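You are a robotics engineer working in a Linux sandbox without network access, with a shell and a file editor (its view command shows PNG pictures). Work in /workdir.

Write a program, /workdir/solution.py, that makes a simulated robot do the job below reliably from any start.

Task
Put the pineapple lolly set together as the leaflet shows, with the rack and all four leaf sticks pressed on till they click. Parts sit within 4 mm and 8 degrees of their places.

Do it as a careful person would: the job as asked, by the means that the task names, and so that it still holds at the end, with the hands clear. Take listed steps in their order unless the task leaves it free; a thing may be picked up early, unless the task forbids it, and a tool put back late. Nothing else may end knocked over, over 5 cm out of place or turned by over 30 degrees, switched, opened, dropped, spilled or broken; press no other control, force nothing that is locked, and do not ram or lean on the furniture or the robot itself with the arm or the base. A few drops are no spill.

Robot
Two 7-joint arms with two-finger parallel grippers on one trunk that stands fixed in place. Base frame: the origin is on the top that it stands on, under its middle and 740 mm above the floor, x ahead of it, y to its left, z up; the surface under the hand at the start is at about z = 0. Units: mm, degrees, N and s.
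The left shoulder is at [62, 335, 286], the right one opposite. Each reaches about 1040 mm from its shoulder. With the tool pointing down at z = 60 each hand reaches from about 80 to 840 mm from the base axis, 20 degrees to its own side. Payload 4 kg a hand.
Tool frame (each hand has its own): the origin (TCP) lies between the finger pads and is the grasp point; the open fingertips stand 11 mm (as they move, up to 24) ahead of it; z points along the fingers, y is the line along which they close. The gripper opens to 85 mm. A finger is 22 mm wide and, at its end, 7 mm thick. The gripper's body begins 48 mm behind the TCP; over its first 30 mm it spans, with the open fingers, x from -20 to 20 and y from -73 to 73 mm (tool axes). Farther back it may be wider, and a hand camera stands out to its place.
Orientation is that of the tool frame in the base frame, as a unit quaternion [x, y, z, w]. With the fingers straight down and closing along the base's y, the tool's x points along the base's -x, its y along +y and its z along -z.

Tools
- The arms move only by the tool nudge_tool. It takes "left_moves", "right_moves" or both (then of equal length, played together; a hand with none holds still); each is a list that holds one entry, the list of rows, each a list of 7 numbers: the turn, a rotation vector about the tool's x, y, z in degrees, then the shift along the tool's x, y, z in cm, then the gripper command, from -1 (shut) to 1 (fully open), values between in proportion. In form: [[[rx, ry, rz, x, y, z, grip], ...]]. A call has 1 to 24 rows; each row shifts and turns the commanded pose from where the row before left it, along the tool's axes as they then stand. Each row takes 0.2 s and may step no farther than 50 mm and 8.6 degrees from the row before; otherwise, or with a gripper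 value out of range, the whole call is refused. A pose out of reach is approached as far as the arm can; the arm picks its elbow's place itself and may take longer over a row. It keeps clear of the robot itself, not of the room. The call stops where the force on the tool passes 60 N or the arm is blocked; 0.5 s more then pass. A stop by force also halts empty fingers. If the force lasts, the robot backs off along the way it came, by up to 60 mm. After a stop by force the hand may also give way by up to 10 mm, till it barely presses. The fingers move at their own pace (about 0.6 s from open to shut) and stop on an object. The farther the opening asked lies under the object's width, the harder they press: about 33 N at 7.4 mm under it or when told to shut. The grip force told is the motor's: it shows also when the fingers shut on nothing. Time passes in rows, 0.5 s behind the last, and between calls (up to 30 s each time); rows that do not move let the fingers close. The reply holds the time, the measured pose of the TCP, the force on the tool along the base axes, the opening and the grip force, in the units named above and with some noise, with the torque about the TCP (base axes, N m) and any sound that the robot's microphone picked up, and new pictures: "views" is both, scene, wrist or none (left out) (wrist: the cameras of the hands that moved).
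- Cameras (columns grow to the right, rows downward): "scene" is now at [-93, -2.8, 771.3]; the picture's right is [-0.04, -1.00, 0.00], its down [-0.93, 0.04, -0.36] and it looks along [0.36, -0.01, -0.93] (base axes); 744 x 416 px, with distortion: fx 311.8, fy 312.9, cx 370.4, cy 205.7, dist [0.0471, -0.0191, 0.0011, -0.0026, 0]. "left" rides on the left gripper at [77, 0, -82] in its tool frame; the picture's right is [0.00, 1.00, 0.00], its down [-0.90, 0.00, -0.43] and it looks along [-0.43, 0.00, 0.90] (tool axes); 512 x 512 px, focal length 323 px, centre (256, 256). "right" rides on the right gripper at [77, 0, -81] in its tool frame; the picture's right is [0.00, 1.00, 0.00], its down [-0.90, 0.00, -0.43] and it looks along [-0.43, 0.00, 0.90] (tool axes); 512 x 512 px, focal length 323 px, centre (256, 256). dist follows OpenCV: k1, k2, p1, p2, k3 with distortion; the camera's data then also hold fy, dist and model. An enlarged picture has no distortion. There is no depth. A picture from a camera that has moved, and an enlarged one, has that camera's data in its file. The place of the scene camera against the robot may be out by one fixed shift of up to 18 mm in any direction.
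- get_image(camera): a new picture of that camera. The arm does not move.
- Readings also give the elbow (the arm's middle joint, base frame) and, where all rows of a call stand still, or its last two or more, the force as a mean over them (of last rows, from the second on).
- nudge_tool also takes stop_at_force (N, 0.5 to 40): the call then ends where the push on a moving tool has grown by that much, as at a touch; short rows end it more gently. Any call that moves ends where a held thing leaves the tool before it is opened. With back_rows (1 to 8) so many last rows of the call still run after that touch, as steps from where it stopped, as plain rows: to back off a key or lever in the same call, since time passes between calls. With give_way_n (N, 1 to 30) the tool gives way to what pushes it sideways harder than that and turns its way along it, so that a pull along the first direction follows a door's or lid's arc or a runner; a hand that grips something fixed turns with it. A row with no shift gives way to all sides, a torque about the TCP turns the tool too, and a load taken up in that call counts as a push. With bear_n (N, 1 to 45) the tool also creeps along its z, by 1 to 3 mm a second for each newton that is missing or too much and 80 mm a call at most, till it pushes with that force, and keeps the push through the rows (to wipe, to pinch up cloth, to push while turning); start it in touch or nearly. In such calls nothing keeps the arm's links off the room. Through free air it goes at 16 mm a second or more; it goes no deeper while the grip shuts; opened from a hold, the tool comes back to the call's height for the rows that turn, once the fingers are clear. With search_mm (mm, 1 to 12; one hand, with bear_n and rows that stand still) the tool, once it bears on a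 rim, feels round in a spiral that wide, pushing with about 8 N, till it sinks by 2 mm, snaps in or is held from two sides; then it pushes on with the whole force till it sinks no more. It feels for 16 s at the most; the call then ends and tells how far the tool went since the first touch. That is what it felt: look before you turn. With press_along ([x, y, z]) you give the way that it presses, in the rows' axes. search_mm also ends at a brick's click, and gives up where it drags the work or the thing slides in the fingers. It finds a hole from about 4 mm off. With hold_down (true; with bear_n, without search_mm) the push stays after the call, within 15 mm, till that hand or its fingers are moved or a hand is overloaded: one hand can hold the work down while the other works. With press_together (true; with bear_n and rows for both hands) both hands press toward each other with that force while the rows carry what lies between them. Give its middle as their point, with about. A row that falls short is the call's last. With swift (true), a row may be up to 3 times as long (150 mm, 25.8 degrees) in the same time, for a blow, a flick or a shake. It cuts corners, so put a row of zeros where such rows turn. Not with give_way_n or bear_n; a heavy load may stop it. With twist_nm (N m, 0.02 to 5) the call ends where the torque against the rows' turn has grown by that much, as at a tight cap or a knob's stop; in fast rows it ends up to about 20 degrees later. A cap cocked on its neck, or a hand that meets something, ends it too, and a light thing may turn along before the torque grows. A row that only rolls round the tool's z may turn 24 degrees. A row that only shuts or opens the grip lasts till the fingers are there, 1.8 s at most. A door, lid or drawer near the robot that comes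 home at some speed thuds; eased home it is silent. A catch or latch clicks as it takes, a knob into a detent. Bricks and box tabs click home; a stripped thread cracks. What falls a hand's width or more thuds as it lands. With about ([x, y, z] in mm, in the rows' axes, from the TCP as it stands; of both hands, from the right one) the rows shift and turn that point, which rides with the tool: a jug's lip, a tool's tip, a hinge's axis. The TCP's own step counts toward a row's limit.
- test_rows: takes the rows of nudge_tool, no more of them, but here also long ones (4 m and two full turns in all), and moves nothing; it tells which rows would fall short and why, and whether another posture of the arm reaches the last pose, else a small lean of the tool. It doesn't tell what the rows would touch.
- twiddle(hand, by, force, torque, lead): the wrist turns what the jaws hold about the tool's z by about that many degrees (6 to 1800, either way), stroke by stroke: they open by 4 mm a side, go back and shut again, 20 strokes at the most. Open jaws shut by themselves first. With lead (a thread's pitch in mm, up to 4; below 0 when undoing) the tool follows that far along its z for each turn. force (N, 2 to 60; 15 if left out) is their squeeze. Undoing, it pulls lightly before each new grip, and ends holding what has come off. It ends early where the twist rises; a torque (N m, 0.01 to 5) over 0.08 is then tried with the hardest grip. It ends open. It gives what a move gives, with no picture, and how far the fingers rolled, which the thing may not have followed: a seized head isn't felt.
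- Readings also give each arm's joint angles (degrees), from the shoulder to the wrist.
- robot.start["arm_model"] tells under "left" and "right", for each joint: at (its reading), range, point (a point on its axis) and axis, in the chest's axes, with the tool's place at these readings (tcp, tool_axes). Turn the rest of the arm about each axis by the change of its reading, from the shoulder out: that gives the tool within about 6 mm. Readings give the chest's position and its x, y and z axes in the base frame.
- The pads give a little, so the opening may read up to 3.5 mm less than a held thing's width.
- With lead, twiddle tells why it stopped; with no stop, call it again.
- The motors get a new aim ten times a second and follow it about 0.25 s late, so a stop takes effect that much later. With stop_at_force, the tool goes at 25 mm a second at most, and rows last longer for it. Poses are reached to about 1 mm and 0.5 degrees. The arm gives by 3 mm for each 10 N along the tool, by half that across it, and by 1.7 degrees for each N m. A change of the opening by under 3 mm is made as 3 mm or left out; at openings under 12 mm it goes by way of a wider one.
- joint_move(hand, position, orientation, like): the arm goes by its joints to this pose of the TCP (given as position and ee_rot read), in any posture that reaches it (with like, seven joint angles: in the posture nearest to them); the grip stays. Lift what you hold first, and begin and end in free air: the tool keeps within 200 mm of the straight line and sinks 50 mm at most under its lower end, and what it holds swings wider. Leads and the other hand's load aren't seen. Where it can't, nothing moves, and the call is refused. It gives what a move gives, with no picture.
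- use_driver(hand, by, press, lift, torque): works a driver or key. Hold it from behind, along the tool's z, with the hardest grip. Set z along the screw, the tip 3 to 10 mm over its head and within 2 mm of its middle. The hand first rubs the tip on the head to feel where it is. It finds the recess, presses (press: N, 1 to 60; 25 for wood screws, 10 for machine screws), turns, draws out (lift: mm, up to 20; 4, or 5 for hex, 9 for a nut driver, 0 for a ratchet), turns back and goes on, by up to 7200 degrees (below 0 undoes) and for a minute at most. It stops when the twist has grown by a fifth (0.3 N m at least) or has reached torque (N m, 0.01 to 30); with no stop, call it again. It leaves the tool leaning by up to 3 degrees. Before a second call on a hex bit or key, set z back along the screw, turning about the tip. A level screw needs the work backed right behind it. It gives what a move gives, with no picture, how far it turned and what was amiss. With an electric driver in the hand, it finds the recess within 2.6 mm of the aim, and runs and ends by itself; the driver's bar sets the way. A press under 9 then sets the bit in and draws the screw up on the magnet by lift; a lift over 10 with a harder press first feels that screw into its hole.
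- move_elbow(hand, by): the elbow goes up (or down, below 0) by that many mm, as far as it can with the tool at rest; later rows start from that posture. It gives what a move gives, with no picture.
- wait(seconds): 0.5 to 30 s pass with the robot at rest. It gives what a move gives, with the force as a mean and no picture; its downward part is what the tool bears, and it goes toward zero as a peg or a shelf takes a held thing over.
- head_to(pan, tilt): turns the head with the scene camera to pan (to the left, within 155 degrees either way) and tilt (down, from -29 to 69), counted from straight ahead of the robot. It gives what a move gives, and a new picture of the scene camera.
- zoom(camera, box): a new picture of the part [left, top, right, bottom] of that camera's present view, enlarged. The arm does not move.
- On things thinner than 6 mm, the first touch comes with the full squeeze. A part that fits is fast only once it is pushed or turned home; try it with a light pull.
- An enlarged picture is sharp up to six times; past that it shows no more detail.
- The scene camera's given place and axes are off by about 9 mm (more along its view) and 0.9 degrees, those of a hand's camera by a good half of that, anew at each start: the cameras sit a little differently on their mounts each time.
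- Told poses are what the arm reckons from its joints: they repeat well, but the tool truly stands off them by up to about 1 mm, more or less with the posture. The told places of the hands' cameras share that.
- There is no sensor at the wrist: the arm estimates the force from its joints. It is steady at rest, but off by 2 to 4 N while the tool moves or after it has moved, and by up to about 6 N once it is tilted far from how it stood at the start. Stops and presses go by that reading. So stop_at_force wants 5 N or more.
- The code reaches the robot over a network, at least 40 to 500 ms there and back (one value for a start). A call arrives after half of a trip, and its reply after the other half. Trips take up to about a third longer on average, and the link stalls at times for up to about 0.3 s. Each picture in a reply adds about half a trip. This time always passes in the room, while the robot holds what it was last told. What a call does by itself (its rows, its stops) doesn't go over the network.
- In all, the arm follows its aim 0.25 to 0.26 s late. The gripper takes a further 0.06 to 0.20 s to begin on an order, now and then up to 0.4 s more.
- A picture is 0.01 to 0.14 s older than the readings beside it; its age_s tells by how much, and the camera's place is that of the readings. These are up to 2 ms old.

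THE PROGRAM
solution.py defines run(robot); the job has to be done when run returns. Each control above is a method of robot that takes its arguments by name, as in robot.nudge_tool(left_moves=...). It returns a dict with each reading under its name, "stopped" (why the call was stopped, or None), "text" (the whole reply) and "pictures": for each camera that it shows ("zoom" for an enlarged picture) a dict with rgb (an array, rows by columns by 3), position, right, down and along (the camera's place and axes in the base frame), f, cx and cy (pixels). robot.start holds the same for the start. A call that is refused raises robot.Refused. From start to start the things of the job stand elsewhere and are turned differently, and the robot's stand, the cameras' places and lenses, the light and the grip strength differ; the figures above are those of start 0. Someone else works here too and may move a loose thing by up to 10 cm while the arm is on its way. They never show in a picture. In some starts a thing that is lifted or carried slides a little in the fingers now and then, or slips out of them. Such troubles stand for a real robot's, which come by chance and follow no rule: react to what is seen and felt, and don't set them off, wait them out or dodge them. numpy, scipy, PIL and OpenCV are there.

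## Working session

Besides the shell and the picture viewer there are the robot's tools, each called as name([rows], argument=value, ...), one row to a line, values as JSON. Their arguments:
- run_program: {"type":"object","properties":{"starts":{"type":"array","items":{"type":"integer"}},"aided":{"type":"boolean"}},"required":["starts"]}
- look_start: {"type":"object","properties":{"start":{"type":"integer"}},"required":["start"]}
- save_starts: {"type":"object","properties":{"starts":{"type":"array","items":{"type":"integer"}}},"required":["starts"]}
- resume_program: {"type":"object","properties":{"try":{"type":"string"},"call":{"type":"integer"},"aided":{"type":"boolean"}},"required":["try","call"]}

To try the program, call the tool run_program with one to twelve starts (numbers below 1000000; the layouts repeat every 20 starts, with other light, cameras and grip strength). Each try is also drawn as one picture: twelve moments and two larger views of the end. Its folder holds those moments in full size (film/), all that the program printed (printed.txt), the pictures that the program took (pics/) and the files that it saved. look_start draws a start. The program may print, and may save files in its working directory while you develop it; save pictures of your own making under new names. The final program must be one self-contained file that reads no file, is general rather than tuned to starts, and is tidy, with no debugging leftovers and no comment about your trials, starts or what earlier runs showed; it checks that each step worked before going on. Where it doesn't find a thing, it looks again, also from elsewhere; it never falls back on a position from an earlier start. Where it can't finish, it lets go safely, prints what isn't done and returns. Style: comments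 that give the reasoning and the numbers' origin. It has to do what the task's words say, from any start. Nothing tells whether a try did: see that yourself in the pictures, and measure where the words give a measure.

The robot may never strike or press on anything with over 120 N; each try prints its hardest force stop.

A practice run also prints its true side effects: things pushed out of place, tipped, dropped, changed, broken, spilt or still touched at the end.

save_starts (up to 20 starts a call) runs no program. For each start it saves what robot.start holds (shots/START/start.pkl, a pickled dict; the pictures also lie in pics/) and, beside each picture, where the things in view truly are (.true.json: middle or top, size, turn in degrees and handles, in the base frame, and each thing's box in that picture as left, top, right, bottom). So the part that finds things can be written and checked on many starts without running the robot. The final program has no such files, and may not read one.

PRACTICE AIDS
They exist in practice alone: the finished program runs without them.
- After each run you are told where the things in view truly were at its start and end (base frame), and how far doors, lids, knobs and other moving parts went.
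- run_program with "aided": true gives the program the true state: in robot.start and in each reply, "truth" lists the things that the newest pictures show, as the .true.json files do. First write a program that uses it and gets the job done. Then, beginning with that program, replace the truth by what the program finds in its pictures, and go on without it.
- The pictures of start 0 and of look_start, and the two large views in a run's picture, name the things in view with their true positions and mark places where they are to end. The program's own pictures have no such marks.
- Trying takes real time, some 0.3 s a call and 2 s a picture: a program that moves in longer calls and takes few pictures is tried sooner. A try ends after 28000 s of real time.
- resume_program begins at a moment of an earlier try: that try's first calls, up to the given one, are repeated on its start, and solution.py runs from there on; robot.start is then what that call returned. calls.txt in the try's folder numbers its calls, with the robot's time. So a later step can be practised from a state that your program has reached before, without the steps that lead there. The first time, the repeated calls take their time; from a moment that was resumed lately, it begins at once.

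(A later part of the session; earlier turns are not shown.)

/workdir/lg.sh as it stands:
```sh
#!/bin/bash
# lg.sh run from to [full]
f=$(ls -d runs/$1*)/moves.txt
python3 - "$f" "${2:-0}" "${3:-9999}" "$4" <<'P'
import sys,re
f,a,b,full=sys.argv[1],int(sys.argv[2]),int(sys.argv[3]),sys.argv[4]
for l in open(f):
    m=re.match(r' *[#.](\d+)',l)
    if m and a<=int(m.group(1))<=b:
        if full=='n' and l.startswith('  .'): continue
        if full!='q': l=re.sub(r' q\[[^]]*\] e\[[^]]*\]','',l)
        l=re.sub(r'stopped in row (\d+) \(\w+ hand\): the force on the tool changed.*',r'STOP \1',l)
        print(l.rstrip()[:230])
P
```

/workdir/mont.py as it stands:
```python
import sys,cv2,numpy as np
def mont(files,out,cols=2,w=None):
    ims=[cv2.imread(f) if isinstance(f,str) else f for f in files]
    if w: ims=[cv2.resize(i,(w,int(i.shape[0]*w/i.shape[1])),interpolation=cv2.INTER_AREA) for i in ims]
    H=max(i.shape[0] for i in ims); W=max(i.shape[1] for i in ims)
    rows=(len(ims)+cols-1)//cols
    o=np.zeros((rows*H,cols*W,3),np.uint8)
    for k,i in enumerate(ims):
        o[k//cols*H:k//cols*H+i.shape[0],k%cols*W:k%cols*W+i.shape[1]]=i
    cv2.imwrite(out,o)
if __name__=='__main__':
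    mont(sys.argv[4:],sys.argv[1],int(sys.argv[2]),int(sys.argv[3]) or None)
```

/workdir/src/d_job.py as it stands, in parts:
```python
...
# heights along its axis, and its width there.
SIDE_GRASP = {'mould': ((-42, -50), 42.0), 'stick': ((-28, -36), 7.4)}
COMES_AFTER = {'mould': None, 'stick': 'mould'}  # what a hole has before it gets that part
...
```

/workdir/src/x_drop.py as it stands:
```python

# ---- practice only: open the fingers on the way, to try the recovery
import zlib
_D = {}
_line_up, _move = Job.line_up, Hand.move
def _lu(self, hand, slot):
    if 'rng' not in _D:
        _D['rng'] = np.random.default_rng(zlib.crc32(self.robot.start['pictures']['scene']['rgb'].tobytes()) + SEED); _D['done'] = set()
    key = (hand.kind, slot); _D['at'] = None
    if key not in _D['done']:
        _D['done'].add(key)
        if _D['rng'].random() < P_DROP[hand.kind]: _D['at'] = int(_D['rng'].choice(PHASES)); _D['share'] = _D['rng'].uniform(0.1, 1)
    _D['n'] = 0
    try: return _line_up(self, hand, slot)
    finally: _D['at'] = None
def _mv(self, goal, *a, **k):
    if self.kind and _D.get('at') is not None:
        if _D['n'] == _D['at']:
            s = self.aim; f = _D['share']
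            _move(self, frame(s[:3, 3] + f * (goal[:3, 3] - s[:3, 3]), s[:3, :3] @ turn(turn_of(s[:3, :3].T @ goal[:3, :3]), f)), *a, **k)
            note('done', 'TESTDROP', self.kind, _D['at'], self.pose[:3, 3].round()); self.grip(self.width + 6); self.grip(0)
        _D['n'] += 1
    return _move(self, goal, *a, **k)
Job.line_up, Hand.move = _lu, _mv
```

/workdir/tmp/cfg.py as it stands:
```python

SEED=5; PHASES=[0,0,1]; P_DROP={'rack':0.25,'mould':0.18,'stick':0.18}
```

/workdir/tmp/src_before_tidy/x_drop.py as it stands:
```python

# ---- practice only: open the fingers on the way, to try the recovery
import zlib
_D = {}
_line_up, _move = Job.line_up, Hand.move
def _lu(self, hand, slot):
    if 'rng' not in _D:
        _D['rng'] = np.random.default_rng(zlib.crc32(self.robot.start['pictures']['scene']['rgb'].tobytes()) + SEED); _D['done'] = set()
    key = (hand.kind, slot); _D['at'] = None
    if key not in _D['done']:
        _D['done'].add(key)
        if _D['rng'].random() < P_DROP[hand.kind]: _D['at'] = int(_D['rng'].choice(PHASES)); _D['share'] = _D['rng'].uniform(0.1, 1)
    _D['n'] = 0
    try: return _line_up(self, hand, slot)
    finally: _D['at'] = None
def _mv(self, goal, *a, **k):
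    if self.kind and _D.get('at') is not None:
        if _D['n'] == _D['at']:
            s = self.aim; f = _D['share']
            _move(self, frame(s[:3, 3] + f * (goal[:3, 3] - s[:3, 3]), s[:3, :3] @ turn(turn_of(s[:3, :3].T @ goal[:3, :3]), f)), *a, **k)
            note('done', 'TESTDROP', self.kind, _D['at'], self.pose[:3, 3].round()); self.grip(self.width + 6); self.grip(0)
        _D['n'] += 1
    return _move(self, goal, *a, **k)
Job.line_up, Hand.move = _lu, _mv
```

```bash
cd /workdir && python3 mont.py tmp/m.jpg 3 512 runs/047_start1135/pics/524_left.png runs/047_start1135/pics/532_right.png runs/047_start1135/pics/536_right.png; ./lg.sh 047_start1135 280 308 | cut -c1-220; ./lg.sh 047_start1114 70 146 | cut -c1-200
```

```text
#280 trouble the stick has left the fingers
  .281 l t497.7 [359.6, 400.2, 259.9] y57 F[0.8, -0.4, -0.4] w37.2
  .282 r t498.5 [263.1, -59.9, 228.9] y9 F[1.1, -0.2, 2.3] w0.0
  .283 r t499.7 [263.1, -59.9, 228.9] y9 F[1.6, -0.4, 2.2] w32.8
  .284 r t503.2 [360.2, -399.3, 260.1] y-57 F[0.9, 0.8, 0.3] w32.8
  .285 l t504.1 [359.6, 400.2, 259.9] y57 F[0.8, -0.5, -0.4] w37.2
#287 leaflet [[0. 0. 0. ... 0. 0. 0.]
#287 survey <[281.4  -19.01   9.  ] y18.2 t0.0> <[444.   2.   0.] y0.0 t0.0> rack:[] mould:[] stick:[[ 240.56 -191.34]]
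  .288 l t506.7 [359.6, 400.2, 259.8] y57 F[0.7, -0.5, -0.4] w85.2
  .289 l t509.4 [316.6, 193.1, 233.7] y6 F[1.0, 3.6, -0.6] w85.2
  .290 l t511.6 [273.4, -14.2, 206.4] y-33 F[2.7, 0.4, 1.5] w85.2
  .292 l t515.9 [273.9, -23.5, 206.5] y32 F[0.0, 1.7, 2.0] w85.2
  .294 l t520.1 [282.8, -28.3, 207.4] y97 F[-0.2, 1.4, 0.6] w85.2
#295 set <[282.6  -20.64  49.6 ] y18.3 t0.0> 0.67
#295 inspect stick [-0.68  0.17 -0.19] 1.00 0.93
#295 inspect stick [-0.06  0.67  0.03] 1.00 0.94
#295 inspect mould [-0.22  0.4   0.25] 1.00 0.89
#295 inspect stick [ 0.46 -0.66  0.17] 1.00 0.92
#295 inspected [stick stick mould stick] rack:[] mould:[] stick:[[ 240.56 -191.34]]
  .296 l t524.0 [321.4, 186.4, 233.8] y70 F[0.9, -0.3, 1.5] w85.2
  .297 l t527.6 [359.5, 400.0, 260.0] y57 F[0.8, -2.8, -0.2] w85.2
  .298 r t532.8 [241.2, -191.6, 176.4] y-51 F[1.5, 0.2, 1.4] w32.8
#299 standing stick <[ 240.36 -191.01   65.77] y-0.0 t0.0> 0.14 ERR [-14.6  11.   26.3] true yaw 29.0 tilt 106
#299 standing stick <[ 231.17 -199.18   65.76] y0.0 t0.0> 0.25 ERR [-23.8   2.8  26.3] true yaw 29.0 tilt 106
  .300 r t534.2 [241.1, -191.4, 176.4] y-51 F[0.9, 0.4, 1.2] w85.2
  .301 r t540.3 [231.4, -193.9, 165.5] y14 F[-0.4, 1.4, 1.9] w85.2
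  .303 r t544.6 [234.8, -183.9, 165.5] y-51 F[-0.3, 1.5, 1.5] w85.2
  .305 r t548.8 [244.6, -183.0, 166.0] y-116 F[-0.4, 0.2, 1.4] w85.2
#306 standing stick <[ 237.01 -192.24   65.49] y-0.0 t0.0> 0.17 ERR [-18.    9.8  26. ] true yaw 29.0 tilt 106
#306 lying stick <[ 252.39 -210.82   25.65] y-103.7 t107.8> 0.88 <[ 251.47 -210.89   27.59] y-104.6 t106.1> 0.88 ERR [-1.   0.9  1.5] true yaw 29.0 tilt 106
#306 trouble no hand can take the stick at [ 251. -211.]
  .307 l t550.8 [359.6, 399.7, 260.0] y57 F[0.7, -2.8, -0.1] w85.2
  .308 r t551.6 [244.5, -183.0, 166.0] y-116 F[-0.5, 0.2, 1.5] w85.2
  .70 l t113.6 [175.2, 295.3, 195.0] y11 F[0.2, 0.7, 0.9] w0.0
#70 trouble the mould has left the fingers
  .71 l t114.4 [175.3, 295.3, 194.7] y11 F[0.1, 0.7, 0.8] w0.0
  .72 r t115.2 [360.0, -343.4, 260.0] y-47 F[1.3, -1.1, -1.4] w85.3
  .73 l t116.4 [175.3, 295.3, 194.7] y11 F[0.1, 0.7, 0.8] w32.8
  .74 l t117.2 [175.4, 295.6, 200.0] y11 F[-1.5, -0.8, 0.1] w32.8
  .75 l t119.6 [360.1, 427.1, 260.1] y62 F[1.9, -1.2, 0.1] w32.8
  .76 r t120.4 [360.0, -343.5, 260.0] y-47 F[1.4, -1.0, -1.4] w85.3
#78 leaflet [[0.01 0.01 0.02 ... 0.   0.   0.  ]
#78 survey <[202.56  36.63   9.  ] y12.3 t0.0> <[448.  30.   0.] y-1.0 t0.0> rack:[] mould:[[181.79 208.34] [153.54 323.36] [ 186.35 -138.25] [ 186.88 -229.15]] stick:[[ 362.58 -122.02] [ 362.68 -242.
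  .79 l t123.1 [359.9, 426.7, 259.8] y62 F[1.9, -1.2, 0.2] w85.3
  .80 l t125.6 [277.7, 234.7, 233.3] y12 F[-0.2, -0.7, 1.7] w85.3
  .81 l t128.2 [195.3, 41.7, 207.0] y-39 F[0.9, 1.0, 2.1] w85.3
  .83 l t132.5 [194.4, 32.9, 206.8] y26 F[1.9, -1.3, 0.0] w85.3
  .85 l t136.7 [202.6, 27.6, 206.4] y91 F[-0.2, 1.0, 0.6] w85.3
#86 set <[202.43  36.53  49.23] y12.1 t0.0> 1.00
#86 inspected [None None None None] rack:[] mould:[[181.79 208.34] [153.54 323.36] [ 186.35 -138.25] [ 186.88 -229.15]] stick:[[ 362.58 -122.02] [ 362.68 -242.02] [ 283.99 -121.24] [ 284.06 -241.14]]
  .87 l t141.2 [178.5, 175.4, 185.3] y47 F[0.4, -0.6, 2.1] w85.3
  .88 l t145.7 [153.4, 323.4, 165.0] y23 F[1.4, -2.1, 0.9] w85.3
#89 standing mould <[153.78 323.52  76.33] y-0.0 t0.0> 0.07 ERR [-5.2 -5.5 13.3] true yaw -34.0 tilt 76
  .90 l t146.7 [153.6, 323.4, 165.0] y23 F[1.4, -2.0, 0.9] w85.3
  .91 l t147.8 [153.0, 323.2, 200.4] y23 F[0.8, 0.9, 0.1] w85.3
#92 trouble the left arm refused a move: it found no way there; nothing moved
  .93 l t148.7 [153.2, 323.1, 200.2] y23 F[0.8, 1.0, 0.2] w85.3
  .94 r t149.5 [360.0, -343.4, 260.0] y-47 F[1.5, -0.9, -1.5] w85.3
  .95 l t151.1 [256.9, 374.6, 230.1] y44 F[-2.7, -1.0, 1.9] w85.3
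  .96 l t152.6 [360.2, 426.6, 259.7] y62 F[0.2, -0.9, 0.8] w85.3
  .97 r t153.4 [360.0, -343.5, 260.0] y-47 F[1.4, -1.0, -1.4] w85.3
#99 leaflet [[0.01 0.01 0.02 ... 0.   0.   0.  ]
#99 survey <[202.43  36.53   9.  ] y12.1 t0.0> <[442.  30.   0.] y-2.0 t0.0> rack:[] mould:[[ 182.13 -229.1 ] [ 182.68 -138.23] [178.33 207.89] [150.67 322.59]] stick:[[ 358.44 -242.2 ] [ 358.49 -122.
  .100 l t155.8 [359.9, 426.4, 259.6] y62 F[0.2, -0.8, 0.9] w85.3
  .101 l t158.4 [277.0, 234.4, 233.4] y13 F[0.2, -0.5, 1.9] w85.3
  .102 l t161.0 [195.3, 42.3, 207.0] y-39 F[1.1, 0.2, 0.4] w85.3
  .104 l t165.2 [194.4, 32.7, 206.7] y25 F[-0.3, -0.5, 1.1] w85.3
  .106 l t169.4 [202.3, 27.2, 206.5] y90 F[0.2, 0.5, 1.2] w85.3
#107 set <[202.47  36.58  49.31] y12.1 t0.0> 1.00
#107 inspected [None None None None] rack:[] mould:[[ 182.13 -229.1 ] [ 182.68 -138.23] [178.33 207.89] [150.67 322.59]] stick:[[ 358.44 -242.2 ] [ 358.49 -122.52] [ 279.85 -241.03] [ 279.51 -121.46]]
  .108 l t174.2 [176.8, 174.6, 186.3] y47 F[0.2, -2.2, -0.1] w85.3
  .109 l t178.8 [150.9, 322.8, 164.8] y22 F[0.5, -0.8, 0.4] w85.3
#110 standing mould <[153.03 323.3   75.78] y0.0 t0.0> 0.07 ERR [-6.  -5.7 12.8] true yaw -34.0 tilt 76
  .111 l t179.7 [151.0, 322.7, 164.8] y22 F[0.5, -0.8, 0.3] w85.3
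  .112 l t180.8 [150.5, 322.3, 199.7] y22 F[0.0, -0.6, -0.6] w85.3
#113 trouble the left arm refused a move: it found no way there; nothing moved
  .114 l t181.7 [150.9, 322.1, 199.6] y22 F[-0.1, -0.9, 0.3] w85.3
  .115 r t182.5 [360.0, -343.4, 260.0] y-47 F[1.5, -0.8, -1.3] w85.3
  .116 l t184.0 [255.9, 374.9, 229.7] y44 F[0.2, -1.0, 0.6] w85.3
  .117 l t185.6 [360.1, 426.5, 260.2] y62 F[-0.8, -0.5, 0.3] w85.3
  .118 r t186.4 [360.0, -343.4, 260.0] y-47 F[1.5, -0.8, -1.3] w85.3
#120 leaflet [[0.01 0.01 0.01 ... 0.   0.   0.  ]
#120 survey <[202.47  36.58   9.  ] y12.1 t0.0> <[454.  30.   0.] y-2.0 t0.0> rack:[] mould:[[157.88 325.86] [185.49 210.28] [ 190.01 -136.83] [ 189.67 -228.01]] stick:[[ 365.86 -120.55] [ 365.86 -240
  .121 l t188.9 [359.8, 426.3, 260.1] y62 F[-0.9, -0.4, 0.5] w85.3
  .122 l t191.5 [276.9, 234.6, 233.4] y13 F[0.2, -0.3, 0.6] w85.3
  .123 l t194.1 [195.5, 41.9, 206.3] y-40 F[1.6, 1.4, 2.1] w85.3
  .125 l t198.3 [194.3, 32.9, 206.8] y25 F[0.1, -0.1, 1.4] w85.3
  .127 l t202.5 [202.4, 27.5, 206.5] y90 F[-0.2, -0.2, -1.1] w85.3
#128 set <[202.38  36.57  49.43] y12.1 t0.0> 1.00
#128 inspected [None None None None] rack:[] mould:[[157.88 325.86] [185.49 210.28] [ 190.01 -136.83] [ 189.67 -228.01]] stick:[[ 365.86 -120.55] [ 365.86 -240.68] [ 286.67 -119.62] [ 287.27 -239.65]]
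  .129 l t207.1 [180.0, 176.1, 185.6] y53 F[1.5, 0.6, 1.6] w85.3
  .130 l t211.7 [157.7, 325.9, 164.6] y40 F[-0.6, 1.0, -3.0] w85.3
#131 standing mould <[154.55 323.79  76.01] y-0.0 t0.0> 0.09 ERR [-4.5 -5.2 13. ] true yaw -34.0 tilt 76
  .132 l t212.7 [157.8, 325.9, 164.6] y40 F[-0.7, 1.0, -3.0] w85.3
  .133 l t213.8 [157.4, 326.2, 200.3] y40 F[0.8, -1.4, -0.3] w85.3
  .134 l t220.4 [180.9, 293.2, 240.0] y124 F[-0.8, -2.3, 1.1] w85.3
  .136 l t222.1 [179.2, 313.1, 202.6] y149 F[-0.5, -2.0, 1.5] w85.3
#137 standing mould <[159.16 327.75  76.15] y-0.0 t0.0> 0.15 ERR [ 0.2 -1.3 13.2] true yaw -34.0 tilt 76
#137 standing mould <[177.37 205.37  73.68] y0.0 t0.0> 1.00 ERR [-0.6 -0.6 -2.3] true yaw 2.0 tilt 0
#137 lying mould <[143.8  362.01  33.68] y112.4 t74.4> 0.97 <[142.77 362.5   31.51] y112.9 t75.4> 0.81 ERR [-2.6  1.4 -4.5] true yaw -34.0 tilt 76
  .138 l t232.2 [166.6, 319.1, 164.9] y-62 F[0.8, -0.5, 0.7] w85.3
  .139 l t236.8 [186.7, 305.5, 73.0] y-62 F[1.3, 0.6, 0.3] w58.3
  .140 l t239.2 [165.3, 319.4, 35.8] y-62 F[2.7, -0.1, 2.1] w58.3
  .141 l t240.4 [165.5, 319.6, 35.7] y-62 F[2.7, -0.2, 2.1] w41.5
  .142 l t243.4 [165.4, 319.7, 199.9] y-62 F[0.4, 0.1, 0.6] w41.5
  .143 r t244.7 [360.0, -343.4, 260.0] y-47 F[1.4, -0.9, -1.3] w60.0
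#144 trouble the left arm refused a move: it found no way there; nothing moved
  .145 l t245.6 [165.5, 319.6, 200.3] y-62 F[1.1, 0.6, 0.5] w41.5
  .146 r t246.4 [360.0, -343.4, 260.0] y-47 F[1.4, -1.0, -1.3] w60.0
```

View /workdir/tmp/m.jpg

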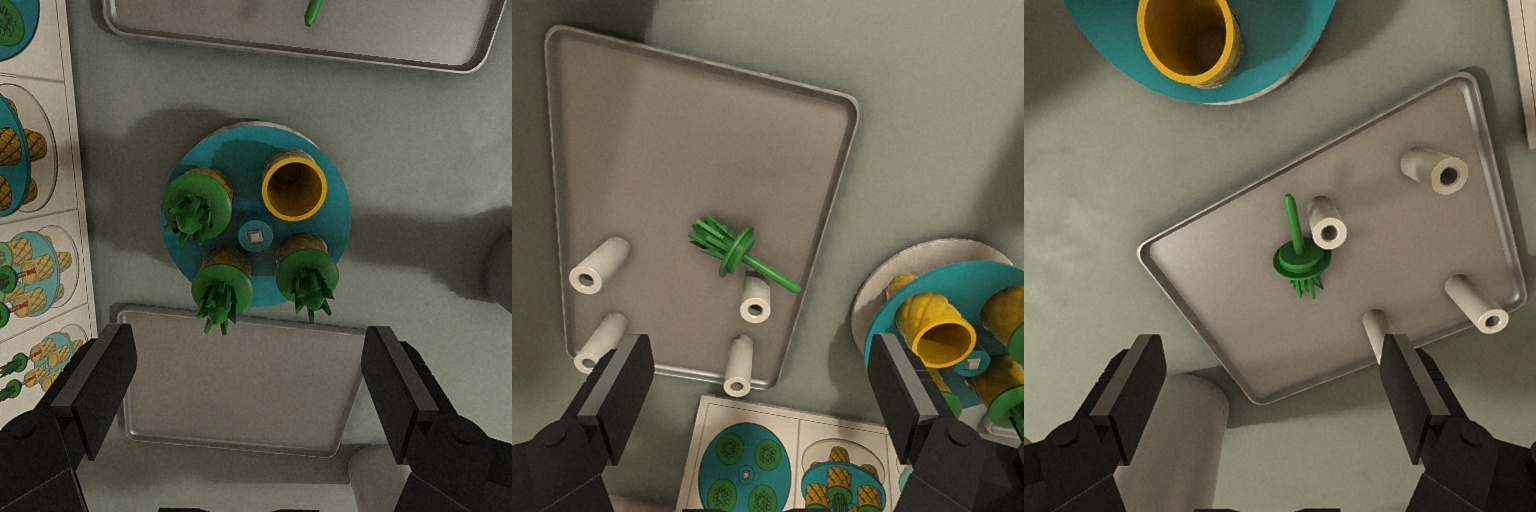

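```bash
cd /workdir && sed -i "s/'stick': ((-28, -36), 7.4)}/'stick': ((-28, -36, -49), 7.4)}/" src/d_job.py && grep -n "SIDE_GRASP =" src/d_job.py && python3 build.py src/x_drop.py tmp/cfg.py && echo built
```

```text
13:SIDE_GRASP = {'mould': ((-42, -50), 42.0), 'stick': ((-28, -36, -49), 7.4)}
built
```

run_program(starts=[1135], aided=true)

```text
start 1135: the program ran to its end; ended at 1141 s after 619 calls; force stops 0; side effects: none; picture: runs/048_start1135/film.png
truly, at the start (base frame, mm): lolly stand middle [282.0, -21.0, 35.0], turned -71.0 degrees; lolly mould middle [183.0, 250.0, 40.0], turned -90.0 degrees; lolly mould middle [183.0, 160.0, 40.0], turned -90.0 degrees; lolly mould middle [179.0, -206.0, 40.0], turned -88.0 degrees; lolly mould middle [181.0, -296.0, 40.0], turned -88.0 degrees; lolly rack middle [315.0, 205.0, 16.0], turned -75.0 degrees; leaf stick middle [358.0, -186.0, 56.0], turned -88.0 degrees; leaf stick middle [362.0, -306.0, 56.0], turned -88.0 degrees; leaf stick middle [280.0, -188.0, 56.0], turned -88.0 degrees; leaf stick middle [284.0, -308.0, 56.0], turned -88.0 degrees; leaflet middle [534.0, -5.0, 133.0], turned -90.0 degrees; baking tray middle [273.0, 205.0, 6.0], turned -90.0 degrees; baking tray middle [270.0, -249.0, 29.0], turned -88.0 degrees
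truly, at the end (base frame, mm): lolly stand middle [281.0, -20.0, 35.0], turned -72.0 degrees; lolly mould middle [303.0, 20.0, 45.0], turned -64.0 degrees; lolly mould middle [239.0, 1.0, 45.0], turned -121.0 degrees; lolly mould middle [322.0, -41.0, 45.0], turned -88.0 degrees; lolly mould middle [260.0, -60.0, 45.0], turned -15.0 degrees; lolly rack middle [281.0, -20.0, 56.0], turned -72.0 degrees; leaf stick middle [303.0, 20.0, 73.0], turned -60.0 degrees; leaf stick middle [239.0, 1.0, 73.0], turned -31.0 degrees; leaf stick middle [265.0, 69.0, 23.0], turned 178.0 degrees; leaf stick middle [322.0, -41.0, 73.0], turned -46.0 degrees; baking tray middle [270.0, -249.0, 29.0], turned -88.0 degrees; baking tray middle [273.0, 205.0, 6.0], turned -90.0 degrees
#117 done TESTDROP mould 0 [ 182. -296.  158.]
#120 trouble the mould has left the fingers
#182 done TESTDROP stick 1 [245. -12. 228.]
#186 trouble the stick has left the fingers
#211 trouble the stick is not where it was seen
#235 trouble the stick is not where it was seen
#259 trouble the stick is not where it was seen
#304 trouble the stick is not where it was seen
#328 trouble the stick is not where it was seen
#352 trouble the stick is not where it was seen
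#374 trouble the stick is not where it was seen
#418 trouble the stick is not where it was seen
#442 trouble the stick is not where it was seen
#466 trouble the stick is not where it was seen
#490 trouble the stick is not where it was seen
#514 trouble the stick is not where it was seen
#538 trouble the stick is not where it was seen
#562 trouble the stick is not where it was seen
#586 trouble the stick is not where it was seen
#616 trouble the stick is not where it was seen
#618 done True [stick stick mould stick]
Not done: 0 rack, 0 moulds and 1 sticks are not in place (the stick is not where it was seen).
real 513 s cpu 24
```

```bash
cd /workdir && ./lg.sh 048_start1135 186 236 | cut -c1-240; ls runs/048_start1135/pics | grep png | sed -n '/^19[0-9]/p;/^2[0-1][0-9]/p'; grep -n "def find_fallen" -A75 src/b_vision.py
```

```text
#186 trouble the stick has left the fingers
  .187 l t306.7 [360.2, 400.3, 260.3] y57 F[2.4, -0.8, 0.3] w85.2
  .188 r t307.5 [242.4, 0.8, 228.4] y17 F[-0.7, -1.8, -0.2] w0.0
  .189 r t308.7 [242.5, 1.2, 228.5] y17 F[-0.5, -1.4, -0.1] w32.8
  .190 r t311.1 [301.6, -199.2, 244.8] y-17 F[1.2, 0.2, 0.4] w32.8
  .191 r t314.1 [360.3, -400.1, 259.9] y-57 F[1.0, 1.3, -1.5] w32.8
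  .192 l t315.0 [360.2, 400.3, 260.3] y57 F[2.4, -0.8, 0.2] w85.2
#194 leaflet [[0.08 0.08 0.08 ... 0.   0.   0.  ]
#194 survey <[281.25 -19.68   9.  ] y18.3 t0.0> <[444.  -2.   0.] y0.0 t0.0> rack:[] mould:[] stick:[[ 365.8  -294.66] [250.37  73.26] [ 290.13 -297.6 ]]
  .195 l t317.2 [360.2, 400.3, 260.3] y57 F[2.5, -0.8, 0.2] w85.2
  .196 l t319.7 [316.6, 192.8, 233.4] y6 F[0.8, 1.8, 0.1] w85.2
  .197 l t322.1 [273.5, -15.4, 206.6] y-33 F[2.1, 0.7, 2.3] w85.2
  .199 l t326.4 [273.7, -24.8, 206.9] y32 F[-0.2, -0.9, 0.5] w85.2
  .201 l t330.6 [282.7, -28.2, 206.2] y97 F[0.6, 1.4, 0.9] w85.2
#202 set <[281.89 -20.48  49.59] y18.2 t0.0> 0.68
#202 inspect stick [ 1.05 -0.51 -0.28] 1.00 0.87
#202 inspect mould [-0.68 -0.46  0.05] 0.99 0.88
#202 inspect mould [-0.22  1.03  0.13] 0.96 0.87
#202 inspect mould [-0.56 -0.09 -0.28] 0.99 0.84
#202 inspected [stick mould mould mould] rack:[] mould:[] stick:[[ 365.8  -294.66] [250.37  73.26] [ 290.13 -297.6 ]]
  .203 l t335.2 [250.3, 73.0, 177.2] y-9 F[2.2, -1.5, 0.0] w85.2
#204 standing stick <[249.52  74.17  65.92] y-0.0 t0.0> 0.00 ERR [-15.5   5.2  32.4] true yaw -2.0 tilt 93
  .205 l t336.2 [250.4, 73.0, 177.0] y-9 F[2.2, -1.4, -0.1] w85.2
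  .206 l t340.0 [242.6, 77.7, 165.8] y-29 F[0.8, 0.4, 0.1] w85.2
  .208 l t344.3 [242.9, 67.8, 165.4] y36 F[1.3, 1.7, 0.9] w85.2
  .210 l t348.5 [252.0, 64.5, 165.4] y101 F[-0.3, 0.6, 0.5] w85.2
#211 standing stick <[253.02  71.79  66.26] y0.0 t0.0> 0.00 ERR [-12.    2.8  32.8] true yaw -2.0 tilt 93
#211 standing stick <[307.07  16.75  78.12] y-0.0 t0.0> 0.64 ERR [ 4.1 -3.3 -5.4] true yaw 30.0 tilt 0
#211 lying stick <[262.    66.12  23.73] y84.9 t62.9> 0.38 <[259.94  67.42  23.67] y84.7 t66.5> 0.17 ERR [ -5.9 -11.2  -3.5] true yaw -2.0 tilt 93
#211 trouble the stick is not where it was seen
  .212 l t349.9 [251.9, 64.5, 165.4] y101 F[-0.3, 0.6, 0.4] w85.2
  .213 r t350.7 [360.1, -400.0, 260.0] y-57 F[1.1, 1.3, -1.3] w32.8
  .214 l t351.7 [252.0, 64.8, 201.1] y101 F[0.7, -0.6, 1.7] w85.2
  .215 l t358.2 [360.2, 399.9, 259.6] y58 F[-0.4, 1.0, 0.5] w85.2
  .216 r t359.1 [360.1, -400.0, 260.0] y-57 F[1.2, 1.1, -1.2] w32.8
#218 leaflet [[0.08 0.08 0.08 ... 0.   0.   0.  ]
#218 survey <[281.89 -20.48   9.  ] y18.2 t0.0> <[446.   2.   0.] y0.0 t0.0> rack:[] mould:[] stick:[[ 366.18 -292.13] [ 290.75 -295.22] [251.87  74.55]]
  .219 l t361.6 [360.2, 399.8, 259.6] y58 F[-0.4, 1.1, 0.6] w85.2
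  .220 l t363.9 [317.2, 191.7, 233.4] y6 F[2.3, 1.9, 2.0] w85.2
  .221 l t366.0 [274.0, -16.3, 206.9] y-33 F[1.2, 1.5, 1.1] w85.2
  .223 l t370.2 [274.2, -25.2, 207.2] y32 F[0.5, 0.0, 1.0] w85.2
  .225 l t374.5 [283.3, -29.6, 207.0] y96 F[-1.3, 0.1, 1.0] w85.2
#226 set <[281.89 -20.4   49.59] y18.2 t0.0> 0.67
#226 inspect stick [ 1.17 -0.51 -0.32] 1.00 0.88
#226 inspect mould [-0.66 -0.42  0.05] 0.99 0.91
#226 inspect mould [-0.23  1.03  0.07] 0.94 0.89
#226 inspect mould [-0.57 -0.14 -0.32] 0.99 0.89
#226 inspected [stick mould mould mould] rack:[] mould:[] stick:[[ 366.18 -292.13] [ 290.75 -295.22] [251.87  74.55]]
  .227 l t377.9 [251.5, 74.2, 176.7] y-9 F[1.4, -2.5, 0.2] w85.2
#228 standing stick <[250.57  72.14  65.06] y-0.0 t0.0> 0.00 ERR [-14.4   3.1  31.6] true yaw -2.0 tilt 93
  .229 l t378.9 [251.7, 74.2, 176.6] y-9 F[1.3, -2.5, 0.2] w85.2
  .230 l t383.9 [244.1, 79.6, 166.0] y-29 F[-0.1, 0.3, -0.2] w85.2
  .232 l t388.1 [244.0, 69.4, 165.7] y36 F[1.1, 0.4, 1.3] w85.2
  .234 l t392.4 [253.4, 66.3, 165.5] y101 F[-0.4, 1.3, 1.4] w85.2
#235 standing stick <[252.72  75.13  65.24] y-0.0 t0.0> 0.00 ERR [-12.3   6.1  31.7] true yaw -2.0 tilt 93
#235 standing stick <[306.11  17.23  79.35] y0.0 t0.0> 0.86 ERR [ 3.1 -2.8 -4.1] true yaw 30.0 tilt 0
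#235 lying stick <[262.15  65.87  24.21] y83.7 t61.1> 0.38 <[260.44  67.09  21.69] y85.8 t65.0> 0.18 ERR [ -5.2 -11.4  -5.7] true yaw -2.0 tilt 93
#235 trouble the stick is not where it was seen
  .236 l t393.8 [253.4, 66.3, 165.5] y101 F[-0.4, 1.3, 1.4] w85.2
195_right.png
198_right.png
205_right.png
208_right.png
217_right.png
421:def find_fallen(pictures, kind, near, known):
422-    """The pose of the part nearest to a place, however it lies, and how well it covers its patches (0 to 1).
423-
424-    The pictures are from different sides. The lines of sight to the part's colour cross near its middle; from there
425-    its model is turned every way until it covers the same pixels. What the `known` shapes cover does not count.
426-    """
427-    views = [(picture, patches, picture.free & ~picture.covered(known)) for picture in pictures
428-             if (patches := colour_patches(picture, kind, known))]
429-    if len(views) < 2:
430-        return None, 0.0
431-    eyes, options = [view[0].eye for view in views], []
432-    for patches in itertools.product(*[view[1] for view in views]):
433-        point, miss = crossing(eyes, [view[0].ray(patch.mean(0)) for view, patch in zip(views, patches)])
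434-        cost = 4 * miss + np.linalg.norm(point[:2] - near[:2]) + 4 * abs(point[2] - point[2].clip(0, 130))
435-        options.append((cost, point, patches))
436-    _, middle, patches = min(options, key=lambda option: option[0])
437-    seen = [np.zeros(view[2].shape, np.uint8) for view in views]
438-    for image, patch in zip(seen, patches):  # a rack's holes and a mould's dark bore are filled in
439-        if kind == 'stick':
440-            image[patch[:, 1], patch[:, 0]] = 1
441-        else:
442-            cv2.fillConvexPoly(image, cv2.convexHull(patch.astype(np.int32)), 1)
443-    shapes = part_shapes(kind, np.eye(4))
444-
445-    def pose_at(values):
446-        axis = unit(values[3:])
447-        return framed(values[:3] - HALF_WAY[kind] * axis, axis, np.cross(Z, axis) + 0.01 * Y)
448-
449-    def mismatch(values):
450-        pose, both, either = pose_at(values), 0, 1
451-        for (picture, _, free), image in zip(views, seen):
452-            model = picture.covered([carry(pose, shape) for shape in shapes])
453-            both += np.count_nonzero(model & image.view(bool) & free)
454-            either += np.count_nonzero((model | image.view(bool)) & free)
455-        return 1 - both / either
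456-
457-    rises = (90, 70) if kind == 'rack' else (90, 60, 20, 0, -20, -90)
458-    starts = [np.append(middle, 50 * turn(Z, yaw) @ turn(Y, -rise) @ X)  # at length 50 the six are alike in scale
459-              for rise in rises for yaw in range(0, 360, 20 if abs(rise) < 90 else 360)]
460-    starts.sort(key=mismatch)
461-    # A part's two ends look much alike, so the best start that points the other way is followed up too.
462-    starts = starts[:2] + [start for start in starts if start[3:] @ starts[0][3:] < 0][:1]
463-    results = [minimize(mismatch, start, method='Nelder-Mead',
464-                        options={'initial_simplex': start + np.vstack([np.zeros(6), 7 * np.eye(6)]), 'maxfev': 260})
465-               for start in starts]
466-    best = min(results, key=lambda result: result.fun)
467-    pose, pictures = pose_at(best.x), [view[0] for view in views]
468-    if kind == 'rack':
469-        pose = stepped(pose, [0, 0, 0, 0, 0, rack_yaw(pictures[0], pose)])
470-    slack = (3, 3, 3, 4, 4, 8 if kind == 'rack' else 0.01)
471-    exact, support = fit(pictures, kind, pose, slack, (4, 2.5, 1.5, 1), whole=True)
472-    note('lying', kind, pose, 1 - best.fun, exact, support)
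473-    return exact if support > 0.35 else pose, 1 - best.fun
```

```bash
cd /workdir && python3 mont.py tmp/m.jpg 3 512 runs/048_start1135/pics/207_left.png runs/048_start1135/pics/209_left.png runs/048_start1135/pics/211_left.png; sed -n 1,175p src/b_vision.py
```

```text
# ---------------------------------------------------------------- seeing

def colour_cast(rgb):
    """The colour, at brightness 1, in which a camera shows grey: table, trays, walls and paper fill most of a view."""
    smooth = cv2.blur(rgb, (5, 5))[::4, ::4].reshape(-1, 3)
    usable = smooth[(smooth.min(1) > 10) & (smooth.max(1) < 245)]
    return np.median(usable / usable.mean(1, keepdims=True), axis=0) if len(usable) else np.ones(3, np.float32)


class Picture:
    """A picture without distortion. `mount` (six numbers) corrects the camera's told pose.

    `fingers` are clouds of points, each a convex piece of the gripper, that may hide things. The colour `cast` is
    taken from the picture itself unless it is known.
    """

    def __init__(self, data, mount=np.zeros(6), fingers=(), cast=None):
        axes = Rotation.from_matrix(np.column_stack([data['right'], data['down'], data['along']])).as_matrix()
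        self.told = frame(data['position'], axes)
        self.pose = stepped(self.told, mount)
        self.f = data['f']
        self.centre = np.array([data['cx'], data['cy']]) - 0.5  # array indices count from the first pixel's middle
        raw = data['rgb'].astype(np.float32)
        self.size = np.array(raw.shape[1::-1])
        self.free = ~self.covered(fingers)
        self.cast = colour_cast(raw) if cast is None else cast
        brightest = (raw / self.cast).max(2)
        # An overexposed channel counts as the brightest, or white would come out in the cast's opposite colour.
        red, green, blue = cv2.split(np.where(raw >= 250, brightest[..., None], raw / self.cast))
        # How much of each part's own colour a pixel has. As a share of its brightness that is 0.3 to 0.7 on the parts,
        # in sun or shade and most on the moulds, and under 0.15 on the table and the trays.
        self.level = {'stand': raw.mean(2), 'rack': np.minimum(green, blue) - red,
                      'mould': np.minimum(red, green) - blue, 'stick': green - np.maximum(red, blue)}
        self.mask = {kind: (self.level[kind] > share * (brightest + 8)).astype(np.float32)
                     for kind, share in (('rack', 0.26), ('mould', 0.34), ('stick', 0.23))}

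    @property
    def eye(self):
        return self.pose[:3, 3]

    def project(self, points, camera=None):
        local = carry(inverse(self.pose if camera is None else camera), points)
        return self.centre + self.f * local[..., :2] / np.maximum(local[..., 2:], 1.0)

    def pixel_size(self, points):
        return np.maximum((points - self.eye) @ self.pose[:3, 2], 1.0) / self.f

    def shows(self, pixels, margin=0):
        return ((pixels >= margin) & (pixels <= self.size - 1 - margin)).all(-1)

    def reveals(self, points):
        pixels = self.project(points)
        columns, rows = pixels.round().clip(0, self.size - 1).astype(int).T
        return self.shows(pixels, 3) & self.free[rows, columns]

    def ray(self, pixel):
        return unit(self.pose[:3, :3] @ np.append((np.asarray(pixel) - self.centre) / self.f, 1.0))

    def at_height(self, pixel, height):
        ray = self.ray(pixel)
        return self.eye + ray * (height - self.eye[2]) / ray[2]

    def covered(self, shapes):
        """The pixels that these convex shapes take up."""
        image = np.zeros(self.size[::-1], np.uint8)
        for shape in shapes:
            ahead = shape[(shape - self.eye) @ self.pose[:3, 2] > 10]
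            if len(ahead):
                cv2.fillConvexPoly(image, cv2.convexHull((8 * self.project(ahead)).astype(np.int32)), 1, shift=3)
        return image.view(bool)

    def plan_view(self, image, low, high, height, step):
        """The image laid onto a level plane: rows run along x and columns along y, from `low` to `high`."""
        xs, ys = np.meshgrid(np.arange(low[0], high[0], step), np.arange(low[1], high[1], step), indexing='ij')
        return sample(image, self.project(np.dstack([xs, ys, np.full_like(xs, height)])))


def sample(image, pixels):
    """Values at a two-dimensional array of pixels; NaN outside the picture."""
    return cv2.remap(image, pixels.astype(np.float32), None, cv2.INTER_LINEAR, borderValue=np.nan)


def ring(radius, count, centre=(0, 0, 0), hole=False):
    """Points on a level circle, their tangents, and the directions that lead off the part."""
    out = spokes(count)
    return radius * out + centre, np.cross(Z, out), -out if hole else out


def sharp_arc(eye, radius, count, **where):
    """The part of a top face's round edge whose wall is out of sight; a wall in deep shade blurs the rest."""
    points, tangents, outward = ring(radius, count, **where)
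    sharp = ((eye - points) * outward).sum(1) < 0
    return points[sharp], tangents[sharp], outward[sharp]


def body_points(body, count=48):
    return (body[:, 1, None, None] * spokes(count) + body[:, 0, None, None] * Z).reshape(-1, 3)


def part_shapes(kind, pose, margin=0.0):
    """Points round each convex piece of a part, grown by `margin`."""
    grown = [np.vstack([body + [margin, margin], body + [-margin, margin]]) if margin else body
             for body in BODIES[kind]]
    return [carry(pose, body_points(body, 16)) for body in grown]


def sighted(eye, points):
    """Points as seen from `eye`, on a plane through the origin that faces it."""
    across = np.linalg.svd(eye[None])[2][1:]
    return ((points - eye) @ across.T * (eye @ eye / ((eye - points) @ eye))[:, None]).astype(np.float32)


def silhouette(eye, body, spacing=1.3, beside=()):
    """Evenly spaced points round a convex body as seen from `eye`, with tangents and outward directions.

    Points that overlap the bodies `beside` it are left out: those have the same colour.
    """
    points = body_points(body)
    corners = points[cv2.convexHull(sighted(eye, points), returnPoints=False)[:, 0]]
    corners = np.vstack([corners, corners[:1]])
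    run = np.append(0, np.linalg.norm(np.diff(sighted(eye, corners), axis=0), axis=1).cumsum())
    even = np.column_stack([np.interp(np.arange(0, run[-1], spacing), run, values) for values in corners.T])
    free = np.ones(len(even), bool)
    for other in beside:
        hull = cv2.convexHull(sighted(eye, body_points(other)))
        free &= [cv2.pointPolygonTest(hull, point, True) < -0.7 for point in sighted(eye, even).tolist()]
    return even[free], unit(np.roll(even, -1, 0) - np.roll(even, 1, 0))[free], unit(even - points.mean(0))[free]


def outline(kind, eye, whole):
    """Points, tangents and outward directions of the edges seen from `eye`, all in the part's frame.

    `whole` adds the part's lower end, which a holder or the rack hides when it stands in one.
    """
    if kind == 'stand':
        pieces = [ring(STAND_RADIUS, 160)]
    elif kind == 'rack':
        pieces = [sharp_arc(eye, RACK_RADIUS, 160)]
        pieces += [sharp_arc(eye, HOLE_RADIUS, 64, centre=hole, hole=True) for hole in HOLES]
    elif kind == 'mould':
        pieces = [silhouette(eye, MOULD_BODY) if whole else sharp_arc(eye, RIM_RADIUS, 90)]
        if eye[2] > 0.25 * np.linalg.norm(eye):
            pieces.append(ring(BORE_RADIUS, 90, hole=True))
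    else:
        pieces = [silhouette(eye, CAP_BODY, beside=(CROWN_BODY, STEM_BODY))]
        if whole:
            pieces.append(silhouette(eye, STEM_BODY, 0.8, beside=(CAP_BODY,)))
    return [np.vstack(column) for column in zip(*pieces)]


def find_edges(picture, kind, pose, reach, whole):
    """For each outline point, the nearest steep fall of the part's colour within `reach` mm across the outline.

    Returns the points that have one (part's frame), those pixels, the directions across, and the count in view.
    """
    local, tangents, outward = outline(kind, carry(inverse(pose), picture.eye), whole)
    in_view = picture.reveals(carry(pose, local))
    local, tangents, outward = local[in_view], tangents[in_view], outward[in_view]
    if len(local) < 10:
        return local[:0], np.zeros((0, 2)), np.zeros((0, 2)), len(local)
    points = carry(pose, local)
    pixels = picture.project(points)
    across = unit(picture.project(carry(pose, local + 0.1 * tangents)) - pixels)[:, ::-1] * [1, -1]
    across *= np.sign(((picture.project(carry(pose, local + 0.1 * outward)) - pixels) * across).sum(1))[:, None]
    span = max(reach / np.median(picture.pixel_size(points)), 2.0)
    offsets = np.arange(-span - 3, span + 3.1, 0.5)
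    profile = sample(picture.level[kind], pixels[:, None] + offsets[None, :, None] * across[:, None])
    fall = np.nan_to_num(-2 * gaussian_filter1d(profile, 1.8, axis=1, order=1, mode='nearest'))
    peaks = np.zeros_like(fall)
    peaks[:, 1:-1] = fall[:, 1:-1] * (fall[:, 1:-1] >= fall[:, 2:]) * (fall[:, 1:-1] > fall[:, :-2])
    peaks *= np.clip(1 - 0.6 * (offsets / span) ** 2, 0, 1) * (abs(offsets) <= span)
    rows, best = np.arange(len(local)), peaks.argmax(1).clip(1, len(offsets) - 2)
    before, peak, after = fall[rows, best - 1], fall[rows, best], fall[rows, best + 1][ WARN:0@0.007] global loadsave.cpp:275 findDecoder imread_('runs/048_start1135/pics/207_left.png'): can't open/read file: check file path/integrity
[ WARN:0@0.007] global loadsave.cpp:275 findDecoder imread_('runs/048_start1135/pics/209_left.png'): can't open/read file: check file path/integrity
[ WARN:0@0.007] global loadsave.cpp:275 findDecoder imread_('runs/048_start1135/pics/211_left.png'): can't open/read file: check file path/integrity
Traceback (most recent call last):
  File "/workdir/mont.py", line 12, in <module>
    mont(sys.argv[4:],sys.argv[1],int(sys.argv[2]),int(sys.argv[3]) or None)
    ~~~~^^^^^^^^^^^^^^^^^^^^^^^^^^^^^^^^^^^^^^^^^^^^^^^^^^^^^^^^^^^^^^^^^^^^
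  File "/workdir/mont.py", line 4, in mont
    if w: ims=[cv2.resize(i,(w,int(i.shape[0]*w/i.shape[1])),interpolation=cv2.INTER_AREA) for i in ims]
                                   ^^^^^^^
AttributeError: 'NoneType' object has no attribute 'shape'
```

View /workdir/tmp/m.jpg

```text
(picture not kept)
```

```bash
cd /workdir && ls runs/048_start1135/pics | grep png | tr '\n' ' '; echo; sed -n 205,232p runs/048_start1135/calls.txt | cut -c1-120
```

```text
000_left.png 000_right.png 000_scene.png 006_scene.png 007_zoom.png 009_left.png 013_left.png 015_left.png 019_left.png 022_left.png 025_left.png 026_zoom.png 029_left.png 032_left.png 039_left.png 040_zoom.png 043_left.png 054_right.png 057_right.png 060_right.png 062_right.png 065_right.png 071_left.png 075_left.png 081_left.png 084_left.png 092_left.png 095_left.png 101_left.png 105_left.png 114_right.png 118_right.png 124_right.png 127_right.png 134_right.png 138_right.png 152_scene.png 153_zoom.png 157_left.png 159_left.png 162_left.png 166_right.png 170_right.png 175_right.png 178_right.png 186_right.png 189_right.png 195_right.png 198_right.png 205_right.png 208_right.png 217_right.png 224_scene.png 225_zoom.png 229_left.png 231_left.png 233_left.png 236_left.png 239_left.png 241_left.png 243_left.png 250_scene.png 251_zoom.png 255_left.png 257_left.png 259_left.png 261_left.png 265_left.png 267_left.png 269_left.png 275_scene.png 276_zoom.png 280_left.png 282_left.png 284_left.png 286_left.png 290_left.png 292_left.png 294_left.png 300_scene.png 301_zoom.png 305_left.png 307_left.png 309_left.png 314_right.png 317_right.png 322_right.png 325_right.png 334_left.png 337_left.png 339_left.png 342_left.png 348_scene.png 349_zoom.png 353_left.png 355_left.png 357_left.png 359_left.png 362_left.png 365_left.png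 367_left.png 373_scene.png 374_zoom.png 378_left.png 380_left.png 382_left.png 384_left.png 388_left.png 390_left.png 392_left.png 398_scene.png 399_zoom.png 403_left.png 405_left.png 407_left.png 410_left.png 412_left.png 414_left.png 421_scene.png 422_zoom.png 426_left.png 428_left.png 430_left.png 434_right.png 437_right.png 443_right.png 446_right.png 453_left.png 456_left.png 458_left.png 461_left.png 467_scene.png 468_zoom.png 472_left.png 474_left.png 476_left.png 478_left.png 481_left.png 483_left.png 485_left.png 492_scene.png 493_zoom.png 497_left.png 499_left.png 501_left.png 503_left.png 506_left.png 508_left.png 510_left.png 517_scene.png 518_zoom.png 522_left.png 524_left.png 526_left.png 528_left.png 531_left.png 533_left.png 535_left.png 541_scene.png 542_zoom.png 546_left.png 548_left.png 550_left.png 552_left.png 555_left.png 557_left.png 559_left.png 565_scene.png 566_zoom.png 570_left.png 572_left.png 574_left.png 576_left.png 579_left.png 581_left.png 583_left.png 589_scene.png 590_zoom.png 594_left.png 596_left.png 598_left.png 600_left.png 603_left.png 605_left.png 607_left.png 613_scene.png 614_zoom.png 618_left.png 620_left.png 622_left.png 624_left.png 627_left.png 629_left.png 631_left.png 637_scene.png 638_zoom.png 642_left.png 644_left.png 646_left.png 651_right.png 657_left.png 659_left.png 661_left.png 664_scene.png 
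205 336.2 s nudge_tool
206 340.0 s joint_move
207 340.1 s get_image
208 344.3 s joint_move
209 344.4 s get_image
210 348.5 s joint_move
211 348.6 s get_image
212 349.9 s nudge_tool
213 350.7 s nudge_tool
214 351.7 s nudge_tool
215 358.2 s joint_move
216 359.1 s joint_move
217 360.4 s head_to
218 360.6 s zoom
219 361.6 s nudge_tool
220 363.9 s joint_move
221 366.0 s joint_move
222 366.1 s get_image
223 370.2 s joint_move
224 370.3 s get_image
225 374.5 s joint_move
226 374.6 s get_image
227 377.9 s joint_move
228 378.0 s get_image
229 378.9 s nudge_tool
230 383.9 s joint_move
231 384.0 s get_image
232 388.1 s joint_move
```

```bash
cd /workdir && python3 mont.py tmp/m.jpg 3 512 runs/048_start1135/pics/239_left.png runs/048_start1135/pics/241_left.png runs/048_start1135/pics/243_left.png
```

```text
(no output)
```

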